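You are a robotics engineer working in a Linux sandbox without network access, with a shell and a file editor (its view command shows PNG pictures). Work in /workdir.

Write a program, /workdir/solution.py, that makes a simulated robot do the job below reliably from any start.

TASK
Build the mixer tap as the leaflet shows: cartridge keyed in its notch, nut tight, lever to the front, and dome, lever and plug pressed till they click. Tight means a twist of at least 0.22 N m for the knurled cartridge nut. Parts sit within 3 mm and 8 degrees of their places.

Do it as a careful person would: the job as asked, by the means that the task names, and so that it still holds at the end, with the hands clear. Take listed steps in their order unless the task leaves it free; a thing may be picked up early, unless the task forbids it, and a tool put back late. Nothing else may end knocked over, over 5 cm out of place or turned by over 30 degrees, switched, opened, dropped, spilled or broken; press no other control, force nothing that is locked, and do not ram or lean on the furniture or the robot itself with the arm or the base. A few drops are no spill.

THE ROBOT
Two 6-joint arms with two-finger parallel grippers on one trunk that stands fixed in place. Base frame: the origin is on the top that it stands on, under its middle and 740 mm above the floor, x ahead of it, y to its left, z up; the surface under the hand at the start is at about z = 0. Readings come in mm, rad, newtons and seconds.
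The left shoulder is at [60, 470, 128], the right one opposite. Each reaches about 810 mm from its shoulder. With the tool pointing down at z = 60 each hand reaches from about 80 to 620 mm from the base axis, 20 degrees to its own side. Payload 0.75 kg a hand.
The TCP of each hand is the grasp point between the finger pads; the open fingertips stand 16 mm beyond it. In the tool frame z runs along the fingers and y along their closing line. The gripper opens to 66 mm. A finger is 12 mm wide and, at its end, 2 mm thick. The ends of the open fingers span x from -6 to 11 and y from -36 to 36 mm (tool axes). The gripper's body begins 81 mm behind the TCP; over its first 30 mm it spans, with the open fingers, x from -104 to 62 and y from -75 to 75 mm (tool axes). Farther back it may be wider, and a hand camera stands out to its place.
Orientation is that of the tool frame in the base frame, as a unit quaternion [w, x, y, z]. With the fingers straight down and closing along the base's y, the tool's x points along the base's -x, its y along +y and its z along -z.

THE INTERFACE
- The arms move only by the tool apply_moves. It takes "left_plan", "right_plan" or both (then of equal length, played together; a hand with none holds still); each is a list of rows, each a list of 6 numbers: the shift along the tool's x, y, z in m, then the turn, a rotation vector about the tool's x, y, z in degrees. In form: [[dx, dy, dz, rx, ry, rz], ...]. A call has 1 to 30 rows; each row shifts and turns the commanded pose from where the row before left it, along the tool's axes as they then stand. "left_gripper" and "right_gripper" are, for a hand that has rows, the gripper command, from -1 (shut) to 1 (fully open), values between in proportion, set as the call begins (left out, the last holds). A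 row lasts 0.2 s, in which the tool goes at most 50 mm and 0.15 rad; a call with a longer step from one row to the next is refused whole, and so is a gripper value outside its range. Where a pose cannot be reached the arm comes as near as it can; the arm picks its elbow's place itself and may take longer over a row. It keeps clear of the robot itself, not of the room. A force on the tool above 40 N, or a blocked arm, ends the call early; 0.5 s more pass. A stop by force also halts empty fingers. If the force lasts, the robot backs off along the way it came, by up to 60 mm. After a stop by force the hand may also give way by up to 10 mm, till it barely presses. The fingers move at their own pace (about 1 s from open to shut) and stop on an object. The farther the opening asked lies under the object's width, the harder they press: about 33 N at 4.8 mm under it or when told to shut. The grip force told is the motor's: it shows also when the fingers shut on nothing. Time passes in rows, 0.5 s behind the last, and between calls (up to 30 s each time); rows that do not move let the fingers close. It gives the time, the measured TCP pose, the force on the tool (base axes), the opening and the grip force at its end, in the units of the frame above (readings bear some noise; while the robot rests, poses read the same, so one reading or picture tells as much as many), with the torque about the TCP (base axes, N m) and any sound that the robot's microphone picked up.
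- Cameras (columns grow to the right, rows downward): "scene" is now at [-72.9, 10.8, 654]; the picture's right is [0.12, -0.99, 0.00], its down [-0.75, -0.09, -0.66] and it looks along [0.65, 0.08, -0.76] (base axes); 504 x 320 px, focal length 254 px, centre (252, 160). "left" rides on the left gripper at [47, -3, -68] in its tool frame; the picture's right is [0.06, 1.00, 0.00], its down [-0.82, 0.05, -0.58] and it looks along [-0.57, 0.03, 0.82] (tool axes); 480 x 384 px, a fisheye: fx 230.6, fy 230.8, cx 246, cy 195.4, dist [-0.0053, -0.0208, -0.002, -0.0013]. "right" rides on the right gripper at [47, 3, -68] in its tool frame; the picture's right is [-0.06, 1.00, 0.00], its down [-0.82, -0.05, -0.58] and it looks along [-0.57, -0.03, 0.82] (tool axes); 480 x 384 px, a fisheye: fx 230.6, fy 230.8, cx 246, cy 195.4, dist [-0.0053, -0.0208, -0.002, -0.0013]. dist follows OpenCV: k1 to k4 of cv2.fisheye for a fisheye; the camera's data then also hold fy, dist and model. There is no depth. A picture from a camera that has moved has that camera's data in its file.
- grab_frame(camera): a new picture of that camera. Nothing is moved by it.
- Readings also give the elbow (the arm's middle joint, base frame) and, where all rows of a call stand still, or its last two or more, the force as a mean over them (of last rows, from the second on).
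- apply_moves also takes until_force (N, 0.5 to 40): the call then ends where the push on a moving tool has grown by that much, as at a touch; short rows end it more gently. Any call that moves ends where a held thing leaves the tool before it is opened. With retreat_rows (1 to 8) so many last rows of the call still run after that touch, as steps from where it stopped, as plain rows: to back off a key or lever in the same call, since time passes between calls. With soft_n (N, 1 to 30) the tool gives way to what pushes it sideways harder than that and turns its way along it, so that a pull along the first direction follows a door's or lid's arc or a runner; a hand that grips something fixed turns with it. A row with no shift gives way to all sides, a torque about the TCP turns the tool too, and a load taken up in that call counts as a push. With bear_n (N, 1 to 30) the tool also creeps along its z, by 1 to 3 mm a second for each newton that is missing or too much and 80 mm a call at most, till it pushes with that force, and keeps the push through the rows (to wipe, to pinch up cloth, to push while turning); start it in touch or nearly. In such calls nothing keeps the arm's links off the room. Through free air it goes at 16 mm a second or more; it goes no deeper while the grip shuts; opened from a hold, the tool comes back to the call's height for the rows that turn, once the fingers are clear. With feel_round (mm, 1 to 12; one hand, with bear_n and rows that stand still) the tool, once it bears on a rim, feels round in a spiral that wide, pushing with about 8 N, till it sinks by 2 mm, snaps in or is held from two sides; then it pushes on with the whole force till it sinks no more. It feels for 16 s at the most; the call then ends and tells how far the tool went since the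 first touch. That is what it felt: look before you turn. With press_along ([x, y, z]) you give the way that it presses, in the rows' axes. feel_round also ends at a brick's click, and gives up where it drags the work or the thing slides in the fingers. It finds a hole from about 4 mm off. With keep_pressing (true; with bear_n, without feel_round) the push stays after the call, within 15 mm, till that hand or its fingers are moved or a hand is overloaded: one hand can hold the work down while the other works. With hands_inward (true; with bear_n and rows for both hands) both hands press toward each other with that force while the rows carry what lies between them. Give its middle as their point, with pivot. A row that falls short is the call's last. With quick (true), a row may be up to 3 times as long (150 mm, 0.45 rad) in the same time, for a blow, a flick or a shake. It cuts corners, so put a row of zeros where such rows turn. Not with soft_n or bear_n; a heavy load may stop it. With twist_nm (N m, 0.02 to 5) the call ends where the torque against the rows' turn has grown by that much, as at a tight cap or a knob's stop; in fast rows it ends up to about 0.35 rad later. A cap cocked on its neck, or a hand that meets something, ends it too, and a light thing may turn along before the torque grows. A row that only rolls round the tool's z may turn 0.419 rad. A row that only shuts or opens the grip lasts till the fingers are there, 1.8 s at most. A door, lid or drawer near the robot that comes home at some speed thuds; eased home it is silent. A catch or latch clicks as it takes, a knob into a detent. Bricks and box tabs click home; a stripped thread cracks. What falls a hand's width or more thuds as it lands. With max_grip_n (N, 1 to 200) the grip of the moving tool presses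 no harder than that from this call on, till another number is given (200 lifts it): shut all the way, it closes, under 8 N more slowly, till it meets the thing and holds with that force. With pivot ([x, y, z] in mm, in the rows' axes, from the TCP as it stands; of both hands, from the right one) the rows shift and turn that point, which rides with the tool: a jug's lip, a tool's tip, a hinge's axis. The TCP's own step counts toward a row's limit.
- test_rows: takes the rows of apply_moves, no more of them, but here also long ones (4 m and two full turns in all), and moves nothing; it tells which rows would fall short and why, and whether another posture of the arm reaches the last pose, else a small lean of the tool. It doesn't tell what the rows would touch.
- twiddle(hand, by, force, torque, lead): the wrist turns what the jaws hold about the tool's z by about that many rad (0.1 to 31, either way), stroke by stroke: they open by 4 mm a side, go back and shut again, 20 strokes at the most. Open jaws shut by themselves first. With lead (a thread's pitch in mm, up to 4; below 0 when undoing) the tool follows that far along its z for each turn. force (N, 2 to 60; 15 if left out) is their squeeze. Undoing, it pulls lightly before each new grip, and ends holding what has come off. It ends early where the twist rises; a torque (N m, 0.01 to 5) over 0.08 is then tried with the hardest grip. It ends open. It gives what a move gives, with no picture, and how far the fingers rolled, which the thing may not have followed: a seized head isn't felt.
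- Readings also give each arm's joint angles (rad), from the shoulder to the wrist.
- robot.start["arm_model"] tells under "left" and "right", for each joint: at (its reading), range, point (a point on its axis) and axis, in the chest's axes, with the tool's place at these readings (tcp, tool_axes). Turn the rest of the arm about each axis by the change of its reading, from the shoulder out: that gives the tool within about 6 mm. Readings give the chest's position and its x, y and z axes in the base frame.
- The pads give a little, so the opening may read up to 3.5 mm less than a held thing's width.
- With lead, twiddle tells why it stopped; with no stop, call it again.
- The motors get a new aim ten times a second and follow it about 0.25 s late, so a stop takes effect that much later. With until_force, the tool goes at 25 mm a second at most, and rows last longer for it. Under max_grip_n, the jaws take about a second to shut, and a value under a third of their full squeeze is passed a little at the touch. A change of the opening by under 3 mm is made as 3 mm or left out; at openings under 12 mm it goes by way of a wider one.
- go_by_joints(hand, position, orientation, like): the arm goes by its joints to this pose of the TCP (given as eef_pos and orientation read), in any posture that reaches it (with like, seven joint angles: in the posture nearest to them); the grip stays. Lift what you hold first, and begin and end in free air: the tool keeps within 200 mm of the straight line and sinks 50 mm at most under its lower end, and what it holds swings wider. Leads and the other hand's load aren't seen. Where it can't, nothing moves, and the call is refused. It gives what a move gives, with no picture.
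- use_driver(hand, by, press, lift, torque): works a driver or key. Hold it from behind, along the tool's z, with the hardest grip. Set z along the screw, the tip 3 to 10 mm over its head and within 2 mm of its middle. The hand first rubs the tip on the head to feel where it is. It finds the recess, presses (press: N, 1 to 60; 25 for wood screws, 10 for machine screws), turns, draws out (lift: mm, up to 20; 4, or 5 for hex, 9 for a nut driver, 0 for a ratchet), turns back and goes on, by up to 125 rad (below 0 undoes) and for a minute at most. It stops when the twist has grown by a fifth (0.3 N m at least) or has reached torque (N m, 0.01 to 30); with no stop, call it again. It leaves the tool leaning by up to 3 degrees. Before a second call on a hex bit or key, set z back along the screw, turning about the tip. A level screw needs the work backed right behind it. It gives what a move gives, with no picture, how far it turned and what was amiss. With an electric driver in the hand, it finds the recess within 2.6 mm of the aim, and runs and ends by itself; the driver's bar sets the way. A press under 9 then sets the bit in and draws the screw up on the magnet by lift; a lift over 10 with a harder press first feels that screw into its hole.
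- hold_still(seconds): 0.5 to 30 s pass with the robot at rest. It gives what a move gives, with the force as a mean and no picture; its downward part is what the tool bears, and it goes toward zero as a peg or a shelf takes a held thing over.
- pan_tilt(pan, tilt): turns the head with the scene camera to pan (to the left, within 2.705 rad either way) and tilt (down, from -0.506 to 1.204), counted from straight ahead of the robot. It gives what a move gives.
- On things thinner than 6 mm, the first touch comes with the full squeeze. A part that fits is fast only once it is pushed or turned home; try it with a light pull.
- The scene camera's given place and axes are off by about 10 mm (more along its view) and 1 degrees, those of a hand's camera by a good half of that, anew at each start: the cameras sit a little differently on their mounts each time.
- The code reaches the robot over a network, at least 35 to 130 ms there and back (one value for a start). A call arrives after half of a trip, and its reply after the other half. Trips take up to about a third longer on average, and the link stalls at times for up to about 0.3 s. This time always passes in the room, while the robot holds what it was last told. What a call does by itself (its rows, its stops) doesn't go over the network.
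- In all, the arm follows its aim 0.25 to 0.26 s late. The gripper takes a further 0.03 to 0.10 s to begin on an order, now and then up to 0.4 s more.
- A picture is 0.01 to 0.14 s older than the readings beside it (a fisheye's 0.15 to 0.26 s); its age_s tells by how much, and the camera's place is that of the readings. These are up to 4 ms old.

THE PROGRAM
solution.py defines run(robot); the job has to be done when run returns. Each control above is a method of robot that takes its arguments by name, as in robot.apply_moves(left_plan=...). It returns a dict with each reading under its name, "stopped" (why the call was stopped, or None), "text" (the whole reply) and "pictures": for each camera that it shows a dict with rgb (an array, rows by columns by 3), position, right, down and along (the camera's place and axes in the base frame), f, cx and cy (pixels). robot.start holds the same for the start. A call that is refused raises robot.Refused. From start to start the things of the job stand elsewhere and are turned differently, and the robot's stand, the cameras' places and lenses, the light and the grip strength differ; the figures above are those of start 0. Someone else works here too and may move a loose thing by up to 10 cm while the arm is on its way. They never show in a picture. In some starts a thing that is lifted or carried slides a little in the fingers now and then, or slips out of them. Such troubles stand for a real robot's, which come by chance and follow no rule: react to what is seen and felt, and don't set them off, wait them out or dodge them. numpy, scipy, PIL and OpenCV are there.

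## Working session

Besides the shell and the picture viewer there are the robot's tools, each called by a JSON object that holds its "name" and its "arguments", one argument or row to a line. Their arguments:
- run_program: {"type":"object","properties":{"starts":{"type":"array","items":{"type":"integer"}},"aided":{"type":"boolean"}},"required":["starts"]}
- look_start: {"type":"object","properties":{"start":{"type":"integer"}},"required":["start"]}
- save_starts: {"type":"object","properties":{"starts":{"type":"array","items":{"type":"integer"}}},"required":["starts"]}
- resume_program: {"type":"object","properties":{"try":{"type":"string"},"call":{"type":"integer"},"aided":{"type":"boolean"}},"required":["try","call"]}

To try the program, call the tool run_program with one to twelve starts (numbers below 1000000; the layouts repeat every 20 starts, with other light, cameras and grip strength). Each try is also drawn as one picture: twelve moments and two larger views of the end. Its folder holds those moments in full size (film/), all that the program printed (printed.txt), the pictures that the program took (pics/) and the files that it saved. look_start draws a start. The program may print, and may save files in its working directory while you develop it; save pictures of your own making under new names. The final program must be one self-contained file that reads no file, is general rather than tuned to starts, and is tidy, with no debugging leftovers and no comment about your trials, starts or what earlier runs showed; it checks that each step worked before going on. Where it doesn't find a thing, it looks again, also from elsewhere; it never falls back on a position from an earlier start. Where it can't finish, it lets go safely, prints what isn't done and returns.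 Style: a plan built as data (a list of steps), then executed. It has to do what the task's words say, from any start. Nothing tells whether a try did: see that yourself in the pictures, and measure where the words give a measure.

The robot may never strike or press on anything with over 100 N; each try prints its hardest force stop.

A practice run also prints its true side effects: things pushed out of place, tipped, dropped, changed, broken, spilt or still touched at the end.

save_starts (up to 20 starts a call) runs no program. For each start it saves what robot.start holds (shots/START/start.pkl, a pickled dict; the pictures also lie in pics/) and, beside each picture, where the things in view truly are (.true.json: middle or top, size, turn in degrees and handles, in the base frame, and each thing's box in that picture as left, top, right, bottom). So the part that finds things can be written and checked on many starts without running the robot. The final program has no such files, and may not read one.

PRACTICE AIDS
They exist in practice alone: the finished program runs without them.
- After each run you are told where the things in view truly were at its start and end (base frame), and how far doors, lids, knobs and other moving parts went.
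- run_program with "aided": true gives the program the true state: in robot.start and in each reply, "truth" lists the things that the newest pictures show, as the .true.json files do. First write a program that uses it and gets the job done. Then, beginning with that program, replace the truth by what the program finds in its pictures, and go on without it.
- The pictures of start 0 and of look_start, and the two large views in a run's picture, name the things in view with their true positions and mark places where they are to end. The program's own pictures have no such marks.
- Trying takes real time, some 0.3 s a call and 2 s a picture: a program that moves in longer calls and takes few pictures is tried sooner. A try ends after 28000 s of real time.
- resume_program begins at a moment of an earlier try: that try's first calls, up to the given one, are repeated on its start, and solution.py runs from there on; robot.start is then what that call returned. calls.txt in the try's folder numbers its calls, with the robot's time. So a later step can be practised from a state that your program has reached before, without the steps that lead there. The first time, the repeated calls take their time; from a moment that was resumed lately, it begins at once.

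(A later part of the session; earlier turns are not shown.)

```bash
cd /workdir && wc -l src/* && cp -r src old/src11 && cat src/g_build.py
```

```text
   123 src/a_geom.py
   203 src/b_view.py
   336 src/c_arm.py
    58 src/d_parts.py
   347 src/e_kinds.py
   361 src/f_job.py
   579 src/g_build.py
     7 src/head.txt
  2014 total


# ------------------------------------------------------------------ the job

# grip: the radius at which the pads hold a part, and between which heights; side: how far
# round from the part's front the hand looks; lean: the best lean of the hand; yaws: how the
# part may be turned on the tap; way: the height of its underside where it first fits
# closely, and those through which it is lowered; seat: where it ends; top: the opening and
# the height at which the fingertips press on it; finish: what makes it fast.
Step = namedtuple("Step", "name grip sides lean yaws way seat top finish")
PLAN = [
    Step("black ring", (28.4, -1, 12), None, 15, None, (124, 119, 112, 98, 70, 48), 24, (48, 12), "slide"),
    Step("white ring", (28.4, -3.5, 6), None, 15, None, (124, 119, 112, 98, 70, 50), 36, (48, 6), "slide"),
    Step("spout", (28.6, 30, 50), (-125, -55, 55, 125), 15, (150, 165, 180, 195), (124, 119, 112, 98, 80, 60, 45), 42, (48, 50), "slide"),
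    Step("white ring", (28.4, -3.5, 6), None, 15, None, (124, 119, 112, 105, 99), 92, (48, 6), "slide"),
    Step("cartridge", (17, 23, 40), (180,), 15, (180,), (124, 119, 112, 106, 104), 92, (14, 55), "seat"),
    Step("nut", (24.5, 4, 19), None, 10, None, (132, 127, 123, 121), 116, None, "screw"),
    Step("dome", (29, 18, 36), None, 10, None, (135, 130, 122, 112, 104), 98.6, (32, 45.3), "click"),
    Step("lever", (20.7, 3, 24), (0, 180), 10, (180,), (162, 158, 155, 151), 148, (24, 24), "click"),
    Step("plug", (8.9, 5.5, 12), None, 10, None, (174.5, 172.5, 170, 168.5), 166, (0, 14.6), "click"),
]
# Which way a fitted part is to point, and where the fingers go astride it (radius, height, width).
Aim = namedtuple("Aim", "name yaw radius height width")
AIMS = [Aim("spout", 270, 122, 62, 21), Aim("lever", 180, 72, 38, 15)]
# Where to try again around the axis when a part catches on a rim.
SHIFTS = np.vstack([np.zeros((2, 3)), 1.1 * heading(np.arange(0, 360, 90)), 1.9 * heading(np.arange(45, 360, 90))])[:, :2]
NUT_TWIST = 0.42
ATTEMPTS = 8


def awkwardness(step, hold):
    """The cost of holding a part from this side."""
    if step.sides is None:
        return 0
    side = np.degrees(np.arctan2(-hold[0, 1], hold[1, 1]))
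    return (2 if step.name == "spout" else 0.15) * np.abs(wrap(side - np.array(step.sides))).min()


def stand_off(step, part, hold):
    """How far the hand must draw back from a hold till its fingertips are clear of the part."""
    take = part.pose @ hold
    wall = carry(part.pose, drum(step.grip[0], 0, step.grip[2]))
    return ((wall - carry(take, [PADS[0], 0, 16])) @ (drawn_back(take, 1) - take)[:3, 3]).max()


def seated(step, part):
    return part.pose[2, 3] - step.seat < (4 if step.finish == "slide" else 3) and tilt_of(part.pose) < 6


class Job(Workbench):
    """Builds the tap, one step of the plan after the other."""

    def next_part(self, step):
        if not self.loose(step.name):
            raise Trouble(f"the {step.name} is nowhere to be seen")
        return min(self.loose(step.name), key=lambda part: np.hypot(*part.pose[:2, 3]))

    def on_tap(self, step, part):
        askew = step.name == "cartridge" and abs(wrap(yaw_of(part.pose) - step.yaws[0])) > 15
        return np.linalg.norm(part.pose[:2, 3] - self.axis()) < 4 and tilt_of(part.pose) < 12 \
            and step.seat - 4 < part.pose[2, 3] < step.way[1] + 1 and not askew

    def find_again(self, steps, last):
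        """After a mishap, find the parts for these steps. The first one, last seen at last,
        may be on the tap or lie anywhere, turned any way."""
        step, names, shape = steps[0], [step.name for step in steps], SHAPES[steps[0].name]
        for arm in self.arms:
            arm.doubt()
        views = self.survey(names)
        if len(self.loose(step.name)) == names.count(step.name):
            part = self.next_part(step)
            self.parts.remove(part)
            if self.study(step.name, part.middle()):
                return
        part = Part(step.name, upright(0, 0, step.seat))
        near = [view for view in views if view.registered and np.hypot(*view.camera[:2, 3]) < 220]
        on_tap = [part.middle() for yaw in step.yaws or (0,) if self.inspect(near, step, part, yaw)][:1]
        if np.hypot(*last[:2]) < 70:
            on_tap.append(np.r_[self.axis(), self.top() + shape.height / 2 - 5])
        if not any(self.study(step.name, place) for place in on_tap):
            views += self.tour(WIDE_SURVEY)
            any(self.study(step.name, place) for place in self.leads(views, step.name, last))

    # -- taking a part

    def room_to_take(self, step, part, hold):
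        """How far the hand stays from other things, from the part's own bars, and from the ground."""
        hand, take, solids = hand_points(opening_for(part.shape, hold)), part.pose @ hold, self.solids(part)
        closing = np.vstack([hand, hand_points(breadth(part.shape, hold))])
        gap = part.shape.bar_gap(carry(hold, closing))
        return (clearance(np.vstack([carry(drawn_back(take, by), hand) for by in (0, 15, 35, 55)]), solids),
                max(gap, 1) if part.shape.round and tilt_of(part.pose) > 48 else gap, headroom(carry(take, closing)))

    def cost_to_take(self, step, part, arm, hold):
        take = part.pose @ hold
        if not arm.reaches(take, drawn_back(take, max(stand_off(step, part, hold) + 20, 60))):
            return np.inf
        room, gap, above = self.room_to_take(step, part, hold)
        failures = sum(np.linalg.norm(difference(take, failed)) < 28 for failed in self.failed_holds)
        return 2 * max(10 - room, 0) + 3 * max(3 - gap, 0) + 15 * failures if min(room, gap, above) > 0.2 else np.inf

    def plan_grip(self, step, part):
        """Choose the arm, its hold on a standing part, and the part's yaw on the tap; or None."""
        options, (_, low, high) = [], step.grip
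        for arm, (yaw, lean) in product(self.arms, grid(np.arange(-175, 180, 10), np.arange(0, 36, 5))):
            hold = upright_hold(low, high, yaw, lean)
            take, outward = part.pose @ hold, self.outward(arm, self.axis())
            cost = 0.6 * abs(lean - step.lean) + awkwardness(step, hold) + 0.5 * max(155 - tilt_of(take), 0) \
                + 0.06 * abs(wrap(yaw_of(take) + 180 - self.outward(arm, take[:2, 3]))) + 0.4 * self.strain(arm, raised(take, 50))
            for end in step.yaws or [outward - yaw]:
                over = upright(*self.axis(), self.top() + 25, end) @ hold
                options.append((cost + 0.08 * abs(wrap(end + yaw - outward)) + 0.4 * self.strain(arm, over), arm, yaw, lean, end))
        least, best = np.inf, None
        for cost, arm, yaw, lean, end in sorted(options, key=BY_SCORE):
            if cost > least or tilt_of(part.pose) > 48:
                break
            hold = upright_hold(low, high, yaw, lean)
            short = np.clip(1.5 - self.room_to_take(step, part, hold)[2], 0, high - low - 4)
            hold = upright_hold(low + short, high, yaw, lean)
            put = upright(*self.axis(), self.top(), end) @ hold
            if arm.reaches(put, raised(put, 25)):
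                cost += self.cost_to_take(step, part, arm, hold) + short
                if cost < least:
                    least, best = cost, (arm, hold, end)
        if best:  #dev
            self.note("plan", step.name, best[0].side, "cost", round(least), "room", np.array(self.room_to_take(step, part, best[1])), "side", round(wrap(yaw_of(best[1]) + 180)), "end", round(best[2]), "hand yaw", round(wrap(yaw_of(part.pose @ best[1]) + 180)), "lean", round(180 - tilt_of(best[1])))  #dev
        return best

    def approach(self, step, part, arm, hold):
        """Bring the open hand over a part and look at it. Gives the sight."""
        stops = [drawn_back(part.pose @ hold, stand_off(step, part, hold) + extra) for extra in (40, 30, 20)]
        arm.set_grip(opening_for(part.shape, hold))
        self.travel(arm, next((stop for stop in stops if arm.solve(stop) is not None), stops[-1]))
        return self.spot(arm, part, 12)

    def take(self, step, part, arm, hold, level=True):
        """Pick up the part under the hand; with level, bring it upright as it rises."""
        depth = stand_off(step, part, hold)
        self.failed_holds.append(part.pose @ hold)
        arm.go(drawn_back(part.pose @ hold, depth + 12))
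        self.spot(arm, part, 6)
        arm.go(drawn_back(part.pose @ hold, depth + 5), within=1.5)
        if not arm.go(part.pose @ hold, within=1.3) or np.linalg.norm((part.pose @ hold - arm.tool())[:3, 3]) > 5:
            raise Trouble(f"the fingers met something beside the {step.name}")
        self.spot(arm, part, 4)
        if np.linalg.norm(difference(part.pose @ hold, arm.tool())[:3]) > 2:
            arm.go(part.pose @ hold, within=1.3)
        self.note("   at", difference(part.pose @ hold, arm.tool()))  #dev
        arm.set_grip(0)
        self.note("   shut", arm.width, arm.reply[arm.side + "_grip_force"], difference(part.pose @ hold, arm.tool()))  #dev
        arm.load, part.in_hand = part, inverse(arm.tool()) @ part.pose
        part.in_hand[1, 3] -= (part.in_hand @ hold)[1, 3]  # the fingers centre it between them
        if abs(arm.width - breadth(part.shape, hold)) > 4.5:
            self.let_go(arm, 40)
            raise Trouble(f"the {step.name} was not gripped across its middle")
        self.check_hold(arm)
        for lift in (10, 15, 15, 15) if step.name == "spout" else (12, 20):
            target = upright(*(part.pose[:3, 3] + UP * lift), yaw_of(part.pose)) @ inverse(part.in_hand)
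            if not arm.go(target if level and arm.reaches(target) else raised(arm.tool(), lift), free=False):
                raise Trouble(f"the {step.name} could not be lifted")
            self.check_hold(arm)
        self.failed_holds.pop()

    def let_go(self, arm, rise):
        """Open the hand a little and draw it back."""
        part, arm.load, arm.lost, width = arm.load, None, False, arm.width
        if part is not None:
            width = max(width, breadth(part.shape, inverse(part.in_hand)) - 2)
            part.pose, part.in_hand = arm.tool() @ part.in_hand, None
        arm.set_grip(min(width + 14, OPEN))
        while rise > 5 and arm.solve(drawn_back(arm.tool(), rise)) is None:
            rise -= 5
        arm.go(drawn_back(arm.tool(), rise))

    # -- setting a part down

    def plan_place(self, arm, part, hold, turn):
        """The tool's pose that sets a part, so held and turned, on a free spot; or None."""
        hand = carry(hold, hand_points(min(breadth(part.shape, hold) + 12, OPEN)))
        own, solids, options = np.vstack(part.shape.hulls), self.solids(part), []
        for yaw in range(0, 360, 30):
            start = upright(0, 0, 0, yaw) @ pose(turn=turn) @ pose(-part.shape.middle)
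            start = raised(start, BOARD_TOP - carry(start, own)[:, 2].min())
            for x, y in grid(np.arange(-30, 151, 30), span(240, 30)):
                short = max(0.5 - headroom(carry(start, hand) + [x, y, 0]), 0)
                if short > 3:
                    continue
                where = pose((x, y, short)) @ start
                room = min(clearance(carry(where, own[::3]), solids), clearance(carry(where, hand), solids) + 12, 30)
                # The next hold comes from the part's top, which is best turned to the robot.
                cost = 0.03 * np.hypot(*(where - part.pose)[:2, 3]) + 8 * where[0, 2] + 5 * short - room \
                    + 0.05 * abs(wrap(yaw_of(where @ hold) + 180 - self.outward(arm, where[:3, 3])))
                options += [(cost, where @ hold)] * int(room > 14)
        targets = (target for _, target in sorted(options, key=BY_SCORE))
        return next((target for target in targets if arm.reaches(target, drawn_back(target, 50))), None)

    def put_down(self, arm):
        """Set what the hand holds on a free spot of the board, as upright as can be."""
        part = arm.load
        for _ in range(3):
            hold = inverse(part.in_hand)
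            targets = (self.plan_place(arm, part, hold, turn) for _, turn in rests(part.shape, hold))
            target = next((target for target in targets if target is not None), None)
            if target is None:
                raise Trouble(f"there is no place to set the {part.name} down")
            self.note("   put down", part.name, (target @ part.in_hand)[:3, 3], "tilt", round(tilt_of(target @ part.in_hand)), "lean", round(180 - tilt_of(target)))  #dev
            self.travel(arm, raised(target, 20))
            self.check_hold(arm)
            if np.linalg.norm(rotation_vector((hold @ part.in_hand)[:3, :3])) < 5:
                break
        carried = np.vstack([hand_points(arm.width) + [0, 0, 0.5], *part.hulls(part.in_hand)])
        arm.go(raised(target, 3 - headroom(carry(target, carried))))
        arm.go(raised(arm.tool(), -3), free=False)
        self.let_go(arm, 50)

    def turn_up(self, step, part):
        """Take a part that lies badly and set it down better. Gives it as it is then found."""
        options, least, best = [], np.inf, None
        for hold in all_holds(part.shape):
            take = part.pose @ hold
            if tilt_of(take) > 122:
                short = np.clip(1 - headroom(carry(take, hand_points(breadth(part.shape, hold)))), 0, 3)
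                cost = 0.8 * (180 - tilt_of(take)) + 40 * abs(take[2, 1]) + 0.3 * awkwardness(step, hold) \
                    + 0.5 * abs(carry(hold, PADS)[2] - part.shape.height / 2) + 2 * short
                hold = inverse(part.pose) @ drawn_back(take, short)
                options += [(cost + extra, arm, hold, turn) for extra, turn in rests(part.shape, hold) for arm in self.arms]
        for cost, arm, hold, turn in sorted(options, key=BY_SCORE):
            if cost > least:
                break
            cost += 0.4 * self.strain(arm, part.pose @ hold) + self.cost_to_take(step, part, arm, hold)
            if cost < least - 3 and self.plan_place(arm, part, hold, turn) is not None:
                least, best = cost, (arm, hold)
        if best is None:
            raise Trouble(f"there is no way to take the {step.name}")
        self.note("turn up", step.name, best[0].side, "cost", round(least), "tilt", round(tilt_of(part.pose)), "lean", round(180 - tilt_of(part.pose @ best[1])), "room", np.array(self.room_to_take(step, part, best[1])))  #dev
        self.approach(step, part, *best)
        self.take(step, part, *best, level=False)
        self.put_down(best[0])
        self.parts.remove(part)
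        if not self.study(step.name, part.middle()):
            raise Trouble(f"the {step.name} has rolled away")
        return self.parts[-1]

    def fetch(self, step, part):
        """Get a part into a hand, upright. Gives the part, the arm, and the part's yaw on the tap."""
< truncated lines 256-289 >
...- putting it on

    def aim(self, arm, z, yaw, shift=(0, 0)):
        return upright(*(self.axis() + shift), z, yaw) @ inverse(arm.load.in_hand)

    def height(self, arm):
        return (arm.tool() @ arm.load.in_hand)[2, 3]

    def check_fit(self, step, arm):
        """Look at the held part and the tap. A part that is some way on can't be far off the axis."""
        self.find_axis(self.check_hold(arm))
        part, off = arm.load, arm.load.pose[:2, 3] - self.axis()
        if part.pose[2, 3] < step.way[0] - 6:
            part.pose = pose((*(min(1 - np.linalg.norm(off), 0) * unit(off)), 0)) @ part.pose
            part.in_hand = inverse(arm.tool()) @ part.pose

    def lower(self, step, arm, end, shift):
        """Lower the held part along its way. Tells whether it got through. The arm's friction
        alone can halt it, so it counts as caught only with the aim well below it."""
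        start, drift = self.height(arm), arm.drift.copy()
        for z in step.way[1:]:
            for _ in range(5):
                before, aim = self.height(arm), z + arm.drift[2] - drift[2]
                if before < z + 2:
                    break
                went = arm.go(self.aim(arm, z, end, shift))
                self.state(arm, f"down {z} ({aim:.1f})")  #dev
                if not went or self.height(arm) > max(before - 1, z + 2, aim + 6.5):
                    arm.drift = drift * went
                    return self.height(arm) < step.way[-2]
            if start > z == step.way[2]:
                self.check_fit(step, arm)
        return True

    def thread(self, step, arm, end):
        """Line the held part up with the tap and lower it, anew wherever it catches."""
        ledge = step.way[0]
        for shift in SHIFTS:
            arm.go(self.aim(arm, ledge + 11, end, shift))
            arm.go(self.aim(arm, ledge + 6, end, shift))
            self.check_fit(step, arm)
            arm.go(self.aim(arm, ledge + 3, end, shift), within=1.2)
            self.state(arm, "over")  #dev
            if self.lower(step, arm, end, shift):
                return
            ledge = self.height(arm)
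        raise Trouble(f"the {step.name} does not go on")

    def state(self, arm, what):  #dev
        where = arm.tool() @ arm.load.in_hand  #dev
        self.note("   ", what, where[:3, 3] - [*self.axis(), 0], "tilt", round(tilt_of(where), 1), "yaw", round(yaw_of(where), 1), "F", arm.force, "w", arm.width)  #dev

    def put_on(self, step, part, arm, end):
        self.snaps_before = self.snaps()
        self.travel(arm, self.aim(arm, self.top() + 22, end))
        self.check_fit(step, arm)
        if self.top() > step.way[0] + 10:
            arm.go(self.aim(arm, self.top() + 4, end))
        self.thread(step, arm, end)
        if step.finish == "click":
            for force in (0, 4, 8, 12):
                z = self.height(arm)
                if self.clicked() or z < step.seat - 2 or not arm.push(self.aim(arm, z - 2, end), force, np.r_[self.axis(), z]):
                    break
                self.state(arm, f"push {force}")  #dev
            arm.go(arm.tool(), free=False)
        self.let_go(arm, max(self.top() + 20 - arm.tool()[2, 3], 28))
        self.check_place(arm, step, part)

    def check_place(self, arm, step, part):
        """Look whether a part is on the tap: from where the hand is, and in doubt from all round."""
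        def shown_by(views, least):
            return self.inspect(views, step, part, yaw, least) and self.on_tap(step, part)

        yaw = yaw_of(part.pose)
        if not shown_by([self.look(arm, "check " + step.name)], 0.45) and not shown_by(self.look_round(part), 0.39):
            raise Trouble(f"the {step.name} is not on the tap")

    # -- making it fast

    def clicked(self):
        return self.snaps() > self.snaps_before

    def press(self, step, part, forces):
        """Press a part down with the fingertips, ever harder, till it is home."""
        (width, top), options = step.top, []
        low = max(part.pose[2, 3] + top, 50)
        high = max(low, self.top()) + 22
        for arm, lean in product(self.arms, (5, 10, 15, 20, 25)):
            hold = hand_pose((0, 0, 0), self.outward(arm, self.axis()), lean) @ pose((-9, 0, -16))
            over = pose((*self.axis(), high + 3)) @ hold
            if arm.reaches(over):
                options.append((lean + self.strain(arm, over) + 0.02 * np.linalg.norm(arm.tool()[:3, 3] - over[:3, 3]), arm, hold))
        _, arm, hold = min(options, key=BY_SCORE)

        def tips_at(z):
            return pose((*self.axis(), z)) @ hold

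        def tips():
            return (arm.tool() @ inverse(hold))[2, 3]

        self.travel(arm, tips_at(high))
        self.find_axis(self.look(arm, "press " + step.name))
        arm.set_grip(width)
        arm.go(tips_at(low + 9))
        arm.go(tips_at(low + 4), within=1.2)
        for force in forces:
            z, snaps = tips(), self.snaps()
            went = arm.push(tips_at(max(z - 2, 50)), force, np.r_[self.axis(), z])
            self.note("   press", force, (arm.tool() @ inverse(hold))[:3, 3] - [*self.axis(), top], arm.force, arm.width)  #dev
            down = tips() < step.seat + top + 1.3 and z - tips() < 0.4
            if not went or self.snaps() > snaps or down and (step.finish != "click" or self.clicked()):
                break
        felt = tips() - top
        arm.go(tips_at(tips() + 8), free=False)
        self.let_go(arm, max(high - arm.tool()[2, 3], 15))
        self.check_place(arm, step, part)
        part.pose[2, 3] = min(part.pose[2, 3], max(felt, step.seat))

    def slide(self, step, part):
        if not seated(step, part):
            self.press(step, part, (0, 2, 4, 4, 6, 6, 6, 6))

    def seat(self, step, part):
        self.press(step, part, (0, 0, 4, 8, 12, 15, 18, 21, 24, 27, 30, 33, 36))

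    def click(self, step, part):
        if not self.clicked() or part.pose[2, 3] > step.seat + 3:
            self.press(step, part, (0, 0, 4, 8, 12, 16, 20, 24, 28, 32, 36, 42))
        if not self.clicked():
            raise Stuck(f"the {step.name} has not clicked")

    def stroke(self, arm, z):
        """Turn the nut, whose underside is at z, by one roll of the wrist. It is run down under
        a light grip, which slips before the thread can strip. Tells whether it has come tight."""
        def roll(angle, **options):
            went = arm.play([np.r_[arm.command[:5], clockwise * angle]], rests=2, **options)
            self.note("   roll", arm.side, went, round(arm.command[5] - arm.joints[5], 3), round(arm.joints[5], 3), arm.width, arm.force, arm.reply[arm.side + "_torque"], arm.tool()[:3, 3])  #dev
            if arm.width < 40 or np.linalg.norm(arm.tool()[:2, 3] - self.axis()) > 5:
                raise Trouble("the fingers have slipped off the nut")
            return went

        def twist():
            return arm.reply[arm.side + "_torque"][2]

        clockwise, most = -np.sign(arm.chain(arm.joints)[1][5, 5]), 0
        arm.play([np.r_[arm.command[:5], -2.8 * clockwise]], rests=2)
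        arm.go(hand_pose((*self.axis(), z + 19), yaw_of(arm.tool()) + 180, 0), within=1.2)
        arm.set_grip(0, max_grip_n=20)
        arm.push(raised(arm.tool(), -1), 1.5, arm.tool()[:3, 3])
        if not all(roll(angle, twist_nm=0.2) and twist() < 0.18 for angle in (-1, 0.8, 2.7)):
            arm.set_grip(0, max_grip_n=200)
            for _ in range(16):
                roll(clockwise * arm.command[5] + 0.012)
                most = max(most, twist())
                if most > NUT_TWIST:
                    break
        arm.set_grip(62, max_grip_n=200)
        return most > 0.85 * NUT_TWIST

    def screw(self, step, part):
        """Turn the nut down stroke by stroke till it is tight."""
        def around(arm, z):
            return hand_pose((*self.axis(), z + 19), self.outward(arm, self.axis()), 0)

        arm = min(self.arms, key=lambda arm: self.strain(arm, around(arm, 150)) - 0.05 * self.outward(arm, self.axis()))
        arm.set_grip(62)
        self.travel(arm, around(arm, self.top() - 7))
        self.find_axis(self.look(arm, "screw"))
        arm.go(around(arm, part.pose[2, 3] + 5))
        for count in range(9):
            z = max(part.pose[2, 3] - count, step.seat)
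            tight = self.stroke(arm, z)
            self.note("   stroke", count, tight, self.robot.true("nut", part.pose))  #dev
            if tight:
                break
            arm.go(hand_pose((*self.axis(), z + 23), yaw_of(arm.tool()) + 180, 0))
        self.let_go(arm, 35)
        self.check_place(arm, step, part)
        if not tight:
            raise Stuck("the nut does not come tight")

    def attempt(self, step, anew):
        """One go at a step; with anew, a part that is already on the tap is put on afresh."""
        part = self.next_part(step)
        if anew or not self.on_tap(step, part):
            part, arm, end = self.fetch(step, part)
            self.put_on(step, part, arm, end)
        getattr(self, step.finish)(step, part)
        if not seated(step, part):
            if not self.inspect(self.look_round(part), step, part, yaw_of(part.pose)) or not seated(step, part):
                raise Stuck(f"the {step.name} does not sit in its place")
        part.pose, part.fitted = upright(*self.axis(), step.seat, yaw_of(part.pose)), True
        self.guide = part if step.name in ("cartridge", "lever") else self.guide

    def fit(self, steps):
        """Carry out the first of these steps, trying again after a mishap."""
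        step, stuck, self.snaps_before, self.failed_holds = steps[0], 0, self.snaps(), []
        for attempt in range(ATTEMPTS):
            try:
                if attempt:
                    last = self.next_part(step).middle() if self.loose(step.name) else np.zeros(3)
                    self.clear_hands()
                    self.find_again(steps, last)
                    save(self, f"found{attempt}_{len(steps)}")  #dev
                return self.attempt(step, anew=stuck > 0 and stuck % 2 == 0)
            except (Trouble, self.robot.Refused) as trouble:
                stuck += isinstance(trouble, Stuck)
                print(f"{step.name}: {trouble}")
                self.note("TROUBLE", step.name, trouble)  #dev
        raise Trouble(f"the {step.name} could not be fitted")

    # -- pointing the spout and the lever

    def sweep_round(self, aim, part):
        """One go at swinging a fitted part round, with the fingers astride its tube or handle.
        Tells whether it then points the right way."""
        hand, solids, expected = hand_points(aim.width + 30), self.solids(part), yaw_of(part.pose) % 360

        def astride(yaw, lean):
            return upright(*self.axis(), part.pose[2, 3], yaw) @ hand_pose((aim.radius, 0, aim.height), 180, lean)

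        def reach(arm, lean, yaw):
            """How far the arm can take the part from yaw on; far off if it can't begin."""
            reached = np.inf
            for end in np.r_[np.arange(yaw, aim.yaw, 5 if yaw < aim.yaw else -5), aim.yaw]:
                joints = arm.solve(astride(end, lean))
                if joints is None or joints[4] < 0.55 or arm.solve(raised(astride(end, lean), 55)) is None \
                        or clearance(carry(astride(end, lean), hand), solids) < 8:
                    break
                reached = end
            return reached

        cost, arm, lean = min([(abs(reach(arm, lean, expected) - aim.yaw) + 0.2 * abs(lean - 15)
                                + 0.1 * self.strain(arm, astride(expected, lean)), arm, lean)
                               for arm, lean in product(self.arms, range(0, 36, 5))], key=BY_SCORE)
        if cost == np.inf:
            raise Trouble(f"the {aim.name} points out of reach")
        self.note("swivel", part.name, arm.side, lean, expected, reach(arm, lean, expected))  #dev
        arm.set_grip(aim.width + 30)
        self.travel(arm, raised(astride(expected, lean), 55))
        yaw = self.check_turn(arm, part)
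        end = reach(arm, lean, yaw)
        if abs(yaw - aim.yaw) > 3 and abs(yaw - expected) < 8 and end < np.inf:
            arm.go(astride(yaw, lean))
            arm.set_grip(aim.width + 9)
            turns = np.linspace(yaw, end, int(abs(end - yaw) / 4) + 2)[1:]
            path = [arm.solve(astride(turn, lean), arm.joints[5]) for turn in turns]
            arm.follow([joints for joints in path if joints is not None], free=False)
            arm.go(astride(end, lean), free=False)
            arm.set_grip(aim.width + 2)
            self.note("   swept", arm.force, arm.width, difference(arm.tool(), astride(end, lean)))  #dev
            arm.set_grip(aim.width + 30)
            part.pose = upright(*part.pose[:3, 3], end)
            arm.go(raised(arm.tool(), 50))
            yaw = self.check_turn(arm, part)
        return abs(yaw - aim.yaw) <= 3

    def swivel(self, aim):
        """Turn a fitted part till it points the right way."""
        part = next(part for part in self.parts if part.name == aim.name)
        for _ in range(ATTEMPTS):
            try:
                if self.sweep_round(aim, part):
                    return
            except (Trouble, self.robot.Refused) as trouble:
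                print(f"{aim.name}: {trouble}")
                self.note("TROUBLE", aim.name, trouble)  #dev
                self.clear_hands()
        raise Trouble(f"the {aim.name} does not point the right way")

    def check_turn(self, arm, part):
        """Look which way a fitted spout or lever points."""
        sights, spread = self.sight(self.look(arm, "turn " + part.name), part), np.diag([0.7, 0.7, 0.7, 0.5, 0.5, 4]) ** 2
        find = max((judge(sights, part.shape, guess, spread, (7, 5, 3, 2))
                    for guess in (part.pose, find_bar(sights, part.shape, part.pose, 48))), key=lambda find: find.hits)
        self.note("   turn", part.name, round(yaw_of(find.pose), 1), round(find.hits), round(find.share, 2), round(find.merit, 2), self.robot.true(part.name, find.pose))  #dev
        part.pose = upright(*part.pose[:3, 3], yaw_of(find.pose))
        return yaw_of(part.pose) % 360


def run(robot):
    robot = Spy(robot)  #dev
    job, steps, aims = Job(robot), list(PLAN), list(AIMS)
    try:
        job.survey([step.name for step in steps], job.calibrate())
        while steps:
            save(job, f"step{len(PLAN) - len(steps)}")  #dev
            job.fit(steps)
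            steps.pop(0)
        save(job, "swivel")  #dev
        while aims:
            job.swivel(aims[0])
            aims.pop(0)
    except (Trouble, robot.Refused) as trouble:
        undone = [f"fitting the {step.name}" for step in steps] + [f"pointing the {aim.name}" for aim in aims]
        print(f"Stopped: {trouble}. Not done: {', '.join(undone)}.")
    try:
        job.clear_hands()
    except (Trouble, robot.Refused) as trouble:
        print(f"The hands could not be taken clear: {trouble}")
```

```bash
cd /workdir && sed -n 254,292p src/g_build.py && cat src/c_arm.py
```

```text
            seen = find_key(sights, part.shape, part.pose) if step.name == "cartridge" else part.pose
            self.note("   key", round(wrap(yaw_of(seen) - yaw)), self.robot.true(part.name, seen))  #dev
            if abs(wrap(yaw_of(seen) - yaw)) < 14:
                self.take(step, part, arm, hold)
                return part, arm, end
            part.pose = seen
        raise Trouble(f"the {step.name} does not come to stand")

    def clear_hands(self):
        """After a mishap: put down what is still held and take both hands home."""
        for arm in self.arms:
            part = arm.load
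            if part is not None and not arm.lost and arm.width > breadth(part.shape, inverse(part.in_hand)) / 2:
                part.pose = arm.tool() @ part.in_hand
                over_tap = np.hypot(*part.pose[:2, 3]) < 15 and part.pose[2, 3] < self.top() + 2
                if not over_tap and headroom(np.vstack(part.hulls())) > 12:
                    with suppress(Trouble):
                        self.put_down(arm)
            arm.set_grip(arm.width, max_grip_n=200)
            if arm.load is not None:
                self.let_go(arm, 40)
        for arm in sorted(self.arms, key=lambda arm: abs(arm.tool()[1, 3])):
            self.route(arm, self.home(arm))
            arm.anchor()

    # -- putting it on

    def aim(self, arm, z, yaw, shift=(0, 0)):
        return upright(*(self.axis() + shift), z, yaw) @ inverse(arm.load.in_hand)

    def height(self, arm):
        return (arm.tool() @ arm.load.in_hand)[2, 3]

    def check_fit(self, step, arm):
        """Look at the held part and the tap. A part that is some way on can't be far off the axis."""
        self.find_axis(self.check_hold(arm))
        part, off = arm.load, arm.load.pose[:2, 3] - self.axis()
        if part.pose[2, 3] < step.way[0] - 6:
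            part.pose = pose((*(min(1 - np.linalg.norm(off), 0) * unit(off)), 0)) @ part.pose


# ------------------------------------------------------------------ the arms

JOINTS = [0, 1, 3, 4, 5, 6]
OPEN = 66.0
SAFE_RANGES = [(0.6, 3.1), (-1.5, 1.5), (0.27, 2.2)]  # of the elbow and the wrist's first two joints
# How far (rad) a joint trails its command: by friction, and for each metre of the hand's
# lever about it by friction under load and by sag.
FRICTION = np.array([2.4, 6.3, 5.8, 2.8, 3.8, 2.8]) / 1000
LOAD_FRICTION = np.array([0.0, 26, 0, 0, 0, 0]) / 1000
SAG = np.array([0.0, 44, 21, 42, 25, 0]) / 1000
MOST_DRIFT = np.array([5.0, 5, 9, 1.5, 1.5, 1.5])
STIFFNESS = np.array([150.0, 190, 370, 55, 140, 20])  # N m per rad
# Outline of a finger as its camera sees it, in the tool frame with the hand shut.
FINGER = np.array([[-20.0, 5.2, -36.1], [-1.3, -0.1, 14.9], [8.55, 0.35, 16.1], [15.5, 18.05, -21.1]])
FINGER_ROOT = np.array([[25.0, 20, -30], [30, 45, -35], [30, 120, -40], [20, 120, -100],
                        [-45, 60, -110], [-38, 9, -85]])
# Scatter of the errors of an arm: joint zeros, its stand, the camera's mount, and the rest.
ARM_ERRORS = np.r_[1.5, 1.5, 1.5, 3, 3, 3, 15, 15, 2, [0.8] * 3, [0.3] * 3, [0.35] * 3, [0.12] * 3]
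CREEP = np.r_[np.zeros(6), 0.15, 0.15, np.zeros(13)]  # of the loose board, from one look to the next


def finger_points(points, width):
    return [(points + [0, width / 2, 0]) * [1, side, 1] for side in (1, -1)]


def finger_outline(width):
    """The edges of both fingers in the tool frame."""
    edges = []
    for corners in finger_points(FINGER, width):
        for a, b, count in zip(corners, corners[1:], (24, 5, 20)):
            across = np.cross(b - a, [47, 0, -68] - a) * -np.sign(corners[0, 1])
            edges.append(line(a, b, unit(across), LIGHTER, count))
    return np.vstack(edges)


class Arm:
    """One arm: kinematics, calibration against the board, and friction-aware moves."""

    def __init__(self, robot, side):
        self.robot, self.side = robot, side
        model, chest = robot.start["arm_model"][side], np.array(robot.start["chest position"])
        self.rest = np.array(model["at"])[JOINTS]
        self.limits = np.array(model["range"])[JOINTS] + [0.08, -0.08]
        self.limits[2:5] = np.clip(self.limits[2:5], *np.transpose(SAFE_RANGES)[..., None])
        self.pivots = np.array(model["point"])[JOINTS] + chest
        self.axes = unit(np.array(model["axis"])[JOINTS])
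        left, _, right = np.linalg.svd(np.array(model["tool_axes"]).T)
        self.tool_at_rest = pose(model["tcp"] + chest, left @ right)
        self.from_base = np.eye(4)
        self.errors = np.zeros(len(ARM_ERRORS))
        self.doubt()
        self.snaps, self.load, self.lost, self.astray = 0, None, False, False
        self.read(robot.start)
        self.mount = inverse(self.chain(self.joints)[0]) @ View(robot.start["pictures"][side]).camera
        self.command = self.joints.copy()
        self.drift, self.drive = np.zeros(6), np.zeros(6)

    # -- kinematics

    def chain(self, joints):
        """The tool's pose in the base frame by the motors, and its Jacobian (mm, degrees)."""
        T, pivots, axes = np.eye(4), [], []
        for pivot, axis, angle in zip(self.pivots, self.axes, joints - self.rest):
            pivots.append(carry(T, pivot))
            axes.append(T[:3, :3] @ axis)
            turn = rotation(axis * np.degrees(angle))
            T = T @ pose(pivot - turn @ pivot, turn)
        T, axes = T @ self.tool_at_rest, np.array(axes)
        return T, np.vstack([np.cross(axes, T[:3, 3] - pivots).T, np.degrees(axes).T])

    def tool(self, joints=None, errors=None):
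        """Where the tool truly is."""
        joints = self.joints if joints is None else joints
        errors = self.errors if errors is None else errors
        T = self.from_base @ self.chain(joints + np.radians(errors[:6]))[0]
        return nudged(T, errors[15:] + np.r_[errors[6:9], 0, 0, 0])

    def shoulder(self):
        return carry(self.from_base, self.pivots[1])

    def camera(self, errors=None):
        errors = self.errors if errors is None else errors
        return self.tool(errors=errors) @ nudged(self.mount, errors[9:15])

    def solve(self, target, roll=None):
        """Joint readings that bring the tool to target, or None. The elbow is up; the
        wrist's roll is the one nearest to roll."""
        shifted = nudged(target, -self.errors[15:] - np.r_[self.errors[6:9], 0, 0, 0])
        goal = inverse(self.from_base) @ shifted
        shoulder, elbow, wrist = self.pivots[[1, 2, 4]]
        centre = carry(goal, carry(inverse(self.tool_at_rest), wrist))
        upper, fore, distance = np.linalg.norm([elbow - shoulder, wrist - elbow, centre - shoulder], axis=1)
        if not abs(upper - fore) + 50 < distance < upper + fore - 2:
            return None

        def angle(axis, a, b):
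            a, b = a - axis * (a @ axis), b - axis * (b @ axis)
            return np.arctan2(np.cross(a, b) @ axis, a @ b)

        def turn(joint, by):
            return rotation(self.axes[joint] * np.degrees(by))

        bend = np.arccos((distance ** 2 - upper ** 2 - fore ** 2) / (2 * upper * fore))
        step = np.zeros(6)
        step[0] = angle(self.axes[0], wrist - shoulder, centre - shoulder)
        step[2] = bend - angle(self.axes[2], elbow - shoulder, wrist - elbow)
        folded = elbow - shoulder + turn(2, step[2]) @ (wrist - elbow)
        step[1] = angle(self.axes[1], folded, turn(0, -step[0]) @ (centre - shoulder))
        rest = (turn(0, step[0]) @ turn(1, step[1]) @ turn(2, step[2])).T @ goal[:3, :3] \
            @ self.tool_at_rest[:3, :3].T
        pointing = rest @ self.axes[5]
        step[3] = angle(self.axes[3], self.axes[5], pointing)
        step[4] = angle(self.axes[4], self.axes[5], turn(3, -step[3]) @ pointing)
        step[5] = angle(self.axes[5], self.axes[4], turn(4, -step[4]) @ turn(3, -step[3]) @ rest @ self.axes[4])
        joints = self.rest + step
        T, slope = self.chain(joints)
        joints += np.linalg.solve(slope, difference(goal, T)) - np.radians(self.errors[:6])
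        joints[5] = np.radians(wrap(np.degrees(joints[5] - (roll or 0)))) + (roll or 0)
        return joints if self.leeway(joints) > 0 else None

    def leeway(self, joints):
        return min(*(joints - self.limits[:, 0]), *(self.limits[:, 1] - joints))

    def reaches(self, *targets):
        """Whether the tool gets to these poses with some leeway."""
        return all(joints is not None and self.leeway(joints) > 0.05 for joints in map(self.solve, targets))

    # -- readings

    def read(self, reply):
        """Take in a reply. The tool's place is read more finely than the joints are."""
        joints = np.array(reply[self.side + "_joint angles"])[JOINTS]
        T, slope = self.chain(joints)
        slope, miss = slope[:3], reply[self.side + "_eef_pos"] - T[:3, 3]
        self.joints = joints + np.linalg.solve(slope.T @ slope + 200 ** 2 * np.eye(6), slope.T @ miss)
        self.width = reply[self.side + "_width"]
        force = reply.get(self.side + "_mean force", reply[self.side + "_ft_force"])
        self.force = self.from_base[:3, :3] @ force
        self.listen(reply)
        self.reply = reply

    def listen(self, reply):
        self.snaps += any(line.startswith("heard") and "snap" in line for line in reply["text"].splitlines())

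    # -- moving

    def play(self, commands, rests=0, **options):
        """Send the motors through a list of joint commands. Tells whether all were played."""
        rows, ends = [], []
        for goal in commands:
            start = ends[-1] if ends else self.command
            speeds = np.array([self.chain(joints)[1] @ (goal - start) for joints in np.linspace(start, goal, 5)])
            shift, turn = np.linalg.norm(speeds.reshape(-1, 2, 3), axis=-1).max(0)
            count = int(max(shift / 34, turn / 7.3, np.abs(goal - start).max() / 0.125)) + 1
            for joints in np.linspace(start, goal, count + 1)[1:]:
                before = self.chain(ends[-1] if ends else self.command)[0]
                row = inverse(before) @ self.chain(joints)[0]
                rows.append([*(row[:3, 3] / 1000), *rotation_vector(row[:3, :3])])
                ends.append(joints)
        rows += [[0.0] * 6] * rests
        ends += [ends[-1] if ends else self.command] * rests
        for first in range(0, len(rows), 30):
            batch = [[float(v) for v in row] for row in rows[first:first + 30]]
            self.read(self.robot.apply_moves(**{self.side + "_plan": batch}, **options))
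            if self.reply["stopped"] or "measured one" in self.reply["text"]:
                self.command, self.astray = self.joints.copy(), True
                if self.load is not None and "left the tool" in self.reply["text"]:
                    self.lost = True
                    raise Trouble(f"the {self.load.name} has slipped out of the hand")
                return False
            self.command = ends[first + len(batch) - 1]
        return True

    def command_for(self, joints, motion):
        """The command under which the arm, moving that way, comes to rest at joints."""
        slope = self.chain(joints)[1]
        lever = slope[2] / 1000
        self.drive = np.clip(motion / 0.0012 + 0.7 * self.drive * (LOAD_FRICTION > 0), -1, 1)
        friction = self.drive * (FRICTION + LOAD_FRICTION * np.abs(lever))
        return joints + friction + SAG * lever + np.linalg.solve(slope, self.drift)

    def spare_shoulder(self, joints):
        """The shoulder is imprecise when it reverses: let the others make up for a small step."""
        step = joints[1] - self.joints[1]
        if abs(step) > 0.006 or step * self.drive[1] > 0:
            return joints
        slope = self.chain(joints)[1] * np.array([[1, 1, 1, 0.5, 0.5, 0.5]]).T
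        others = np.linalg.lstsq(np.delete(slope, 1, 1), slope[:, 1] * step, rcond=None)[0]
        return joints + np.insert(others, 1, -step)

    def follow(self, path, free=True, **options):
        """Move through a list of joint readings. In free air, what is missed at the end
        corrects the next commands."""
        if len(path) == 1:
            path = [self.spare_shoulder(path[0])]
        goal, commands = self.chain(path[-1])[0], []
        self.drift *= 0.4 + 0.6 * np.exp(-np.linalg.norm(goal[:3, 3] - self.chain(self.joints)[0][:3, 3]) / 60)
        for before, joints in zip([self.joints, *path], path):
            motion = joints - before
            if np.abs(motion).max() > (0.15 if commands else 0.03):
                commands.append(self.command_for(before + 0.2 * motion, motion))
            commands.append(self.command_for(joints, motion))
        if not self.play(commands, rests=1, **options):
            return False
        if free:
            miss = difference(goal, self.chain(self.joints)[0])
            self.drift = np.clip(self.drift + 0.7 * miss, -MOST_DRIFT, MOST_DRIFT)
        return True

    def line_to(self, target):
        """Joint readings along the straight way to target."""
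        start, path = self.tool(), [self.joints]
        step = difference(target, start)
        count = int(max(np.linalg.norm(step[:3]) / 20, np.linalg.norm(step[3:]) / 6)) + 1
        for k in range(count):
            joints = self.solve(nudged(start, step * (k + 1) / count), path[-1][5])
            if joints is not None:
                path.append(joints)
        if joints is None:
            raise Trouble("a pose is out of reach")
        return path[1:]

    def go(self, target, within=None, **options):
        """Move straight to target; with within, correct till the tool is that near (mm)."""
        for _ in range(5):
            if not self.follow(self.line_to(target), **options):
                return False
            miss = difference(target, self.tool())
            if within is None or np.linalg.norm(miss * [1, 1, 0.7, 0.7, 0.7, 0.3]) < within:
                break
        return True

    def push(self, target, force, point):
        """Head for target while pushing straight down through point with force (N)."""
        joints = self.line_to(target)[-1]
        T, slope = self.chain(joints)
        lever = self.from_base[:3, :3].T @ (point - target[:3, 3])
        sinking = -(slope[2] + np.cross(np.radians(slope[3:]).T, lever)[:, 2]) / 1000
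        goal = self.command_for(joints, joints - self.joints) + force * sinking / STIFFNESS
        return self.play(np.linspace(self.command, goal, 3)[1:], rests=2)

    def anchor(self):
        """Rows are steps from the commanded pose, which a stop leaves unknown: set it anew."""
        self.drift, self.drive, self.astray = np.zeros(6), np.zeros(6), False
        self.command = self.command_for(self.joints, np.zeros(6))
        T = self.chain(self.command)[0]
        turn = np.radians(rotation_vector(T[:3, :3]))
        half = np.linalg.norm(turn) / 2
        self.read(self.robot.go_by_joints(
            hand=self.side, position=T[:3, 3].tolist(), like=list(self.reply[self.side + "_joint angles"]),
            orientation=np.r_[np.cos(half), np.sin(half) * unit(turn)].tolist()))

    def set_grip(self, width, **options):
        self.play([], rests=1, **{self.side + "_gripper": float(np.clip(2 * width / OPEN - 1, -1, 1))}, **options)

    # -- seeing

    def snap(self):
        """A picture from the hand's camera with the fingers masked out."""
        reply = self.robot.grab_frame(camera=self.side)
        self.listen(reply)
        view = View(reply["pictures"][self.side])
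        view.camera = self.camera()
        to_camera = inverse(nudged(self.mount, self.errors[9:15]))
        for corners in finger_points(np.vstack([FINGER, FINGER_ROOT]), self.width):
            border = np.linspace(corners, np.roll(corners, -1, 0), 12, axis=1).reshape(-1, 3)
            border = [view.pixels(carry(to_camera, border)).round().astype(np.int32)]
            cv2.fillPoly(view.clear, border, 0)
            cv2.polylines(view.clear, border, True, 0, 5)
        return view

    def find_mount(self, pictures):
        """Find the camera's true place on the hand from (picture, opening) pairs."""
        spread, total = np.diag([5.0, 5, 5, 0.5, 0.5, 0.5]) ** 2, np.zeros(6)
        for number, (picture, width) in enumerate(pictures):
            view, fingers = View(picture), finger_outline(width)

            def outline_at(step):
                return placed(inverse(nudged(self.mount, total + step)), fingers)

            start = np.zeros(6)
            if number == 0:
                shifts = grid(*[span(16, 1.6)] * 3)
                points = outline_at(start)[:, :3] - (shifts @ self.mount[:3, :3])[:, None]
                places, normals = view.pixels(points), view.project(outline_at(start))[1]
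                dark = cv2.GaussianBlur((view.rgb.mean(2) < 75).astype(np.float32), (0, 0), 2)
                contrast = pick(dark, places - 3 * normals) - pick(dark, places + 3 * normals)
                start[:3] = shifts[contrast.mean(1).argmax()]
            fit = fit_edges([(view, view.clear, outline_at)], spread, (6, 4, 3, 2, 2), start, noise=0.4)
            if fit.share < 0.5:
                raise Trouble(f"the {self.side} camera does not see its fingers")
            total, spread = total + fit.values, fit.spread
        self.mount = nudged(self.mount, total)

    def doubt(self):
        """Seek the board widely at the next look, and learn the arm's errors afresh."""
        self.spread, self.last_look = np.diag(ARM_ERRORS ** 2), None

    def register(self, view, outline, solids):
        """Fit the camera's pose to an outline of known things and learn the arm's errors."""
        here = self.tool()
        if self.last_look is not None:
            keep = np.exp(-np.linalg.norm(difference(here, self.last_look) * [1, 1, 1, 3, 3, 2]) / 150)
            fade = np.r_[np.ones(15), np.full(6, keep)]
            self.errors = self.errors * fade
            renewed = (1 - fade ** 2 * 0.97 ** (fade < 1)) * ARM_ERRORS ** 2 + CREEP ** 2
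            self.spread = self.spread * np.outer(fade, fade) + np.diag(renewed)
        expected = view.camera = self.camera()
        _, slope = slopes(lambda step: difference(self.camera(self.errors + step), expected), len(self.errors))
        spread = slope @ self.spread @ slope.T

        def outline_at(step):
            return placed(inverse(nudged(expected, step)), outline)

        start = np.zeros(6)
        if self.last_look is None:
            turns = np.pad(grid(*[span(10, 1.7)] * 3), ((0, 0), (3, 0)))
            support = view.rate(np.array([outline_at(turn)[::2] for turn in turns]), 4, view.clear)
            fits = [fit_edges([(view, view.clear, outline_at)], spread, (16, 12, 8, 6, 4, 3, 2), turn)
                    for turn in [start, *turns[np.argsort(-support)[:12]]]]
            start = max(fits, key=lambda fit: fit.hits).values
            view.camera = nudged(expected, start)
        scatter = np.sqrt(np.trace(spread[:3, :3]) + 12 * np.trace(spread[3:, 3:]))
        reaches = (8, 6, 4, 3, 2, 2) if scatter > 3 else (4, 3, 2, 2)
        fit = fit_edges([(view, view.without(solids), outline_at)], spread, reaches, start, noise=1.5)
        if fit.share < 0.35 or fit.hits < (60 if self.last_look is None else 12):
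            view.camera = expected
            return False
        gain = self.spread @ slope.T @ np.linalg.inv(spread)
        self.errors = self.errors + gain @ fit.values
        self.spread = self.spread - gain @ (spread - fit.spread) @ gain.T
        self.last_look, view.camera = here, self.camera()
        view.fit_info = fit  #dev
        return True
```

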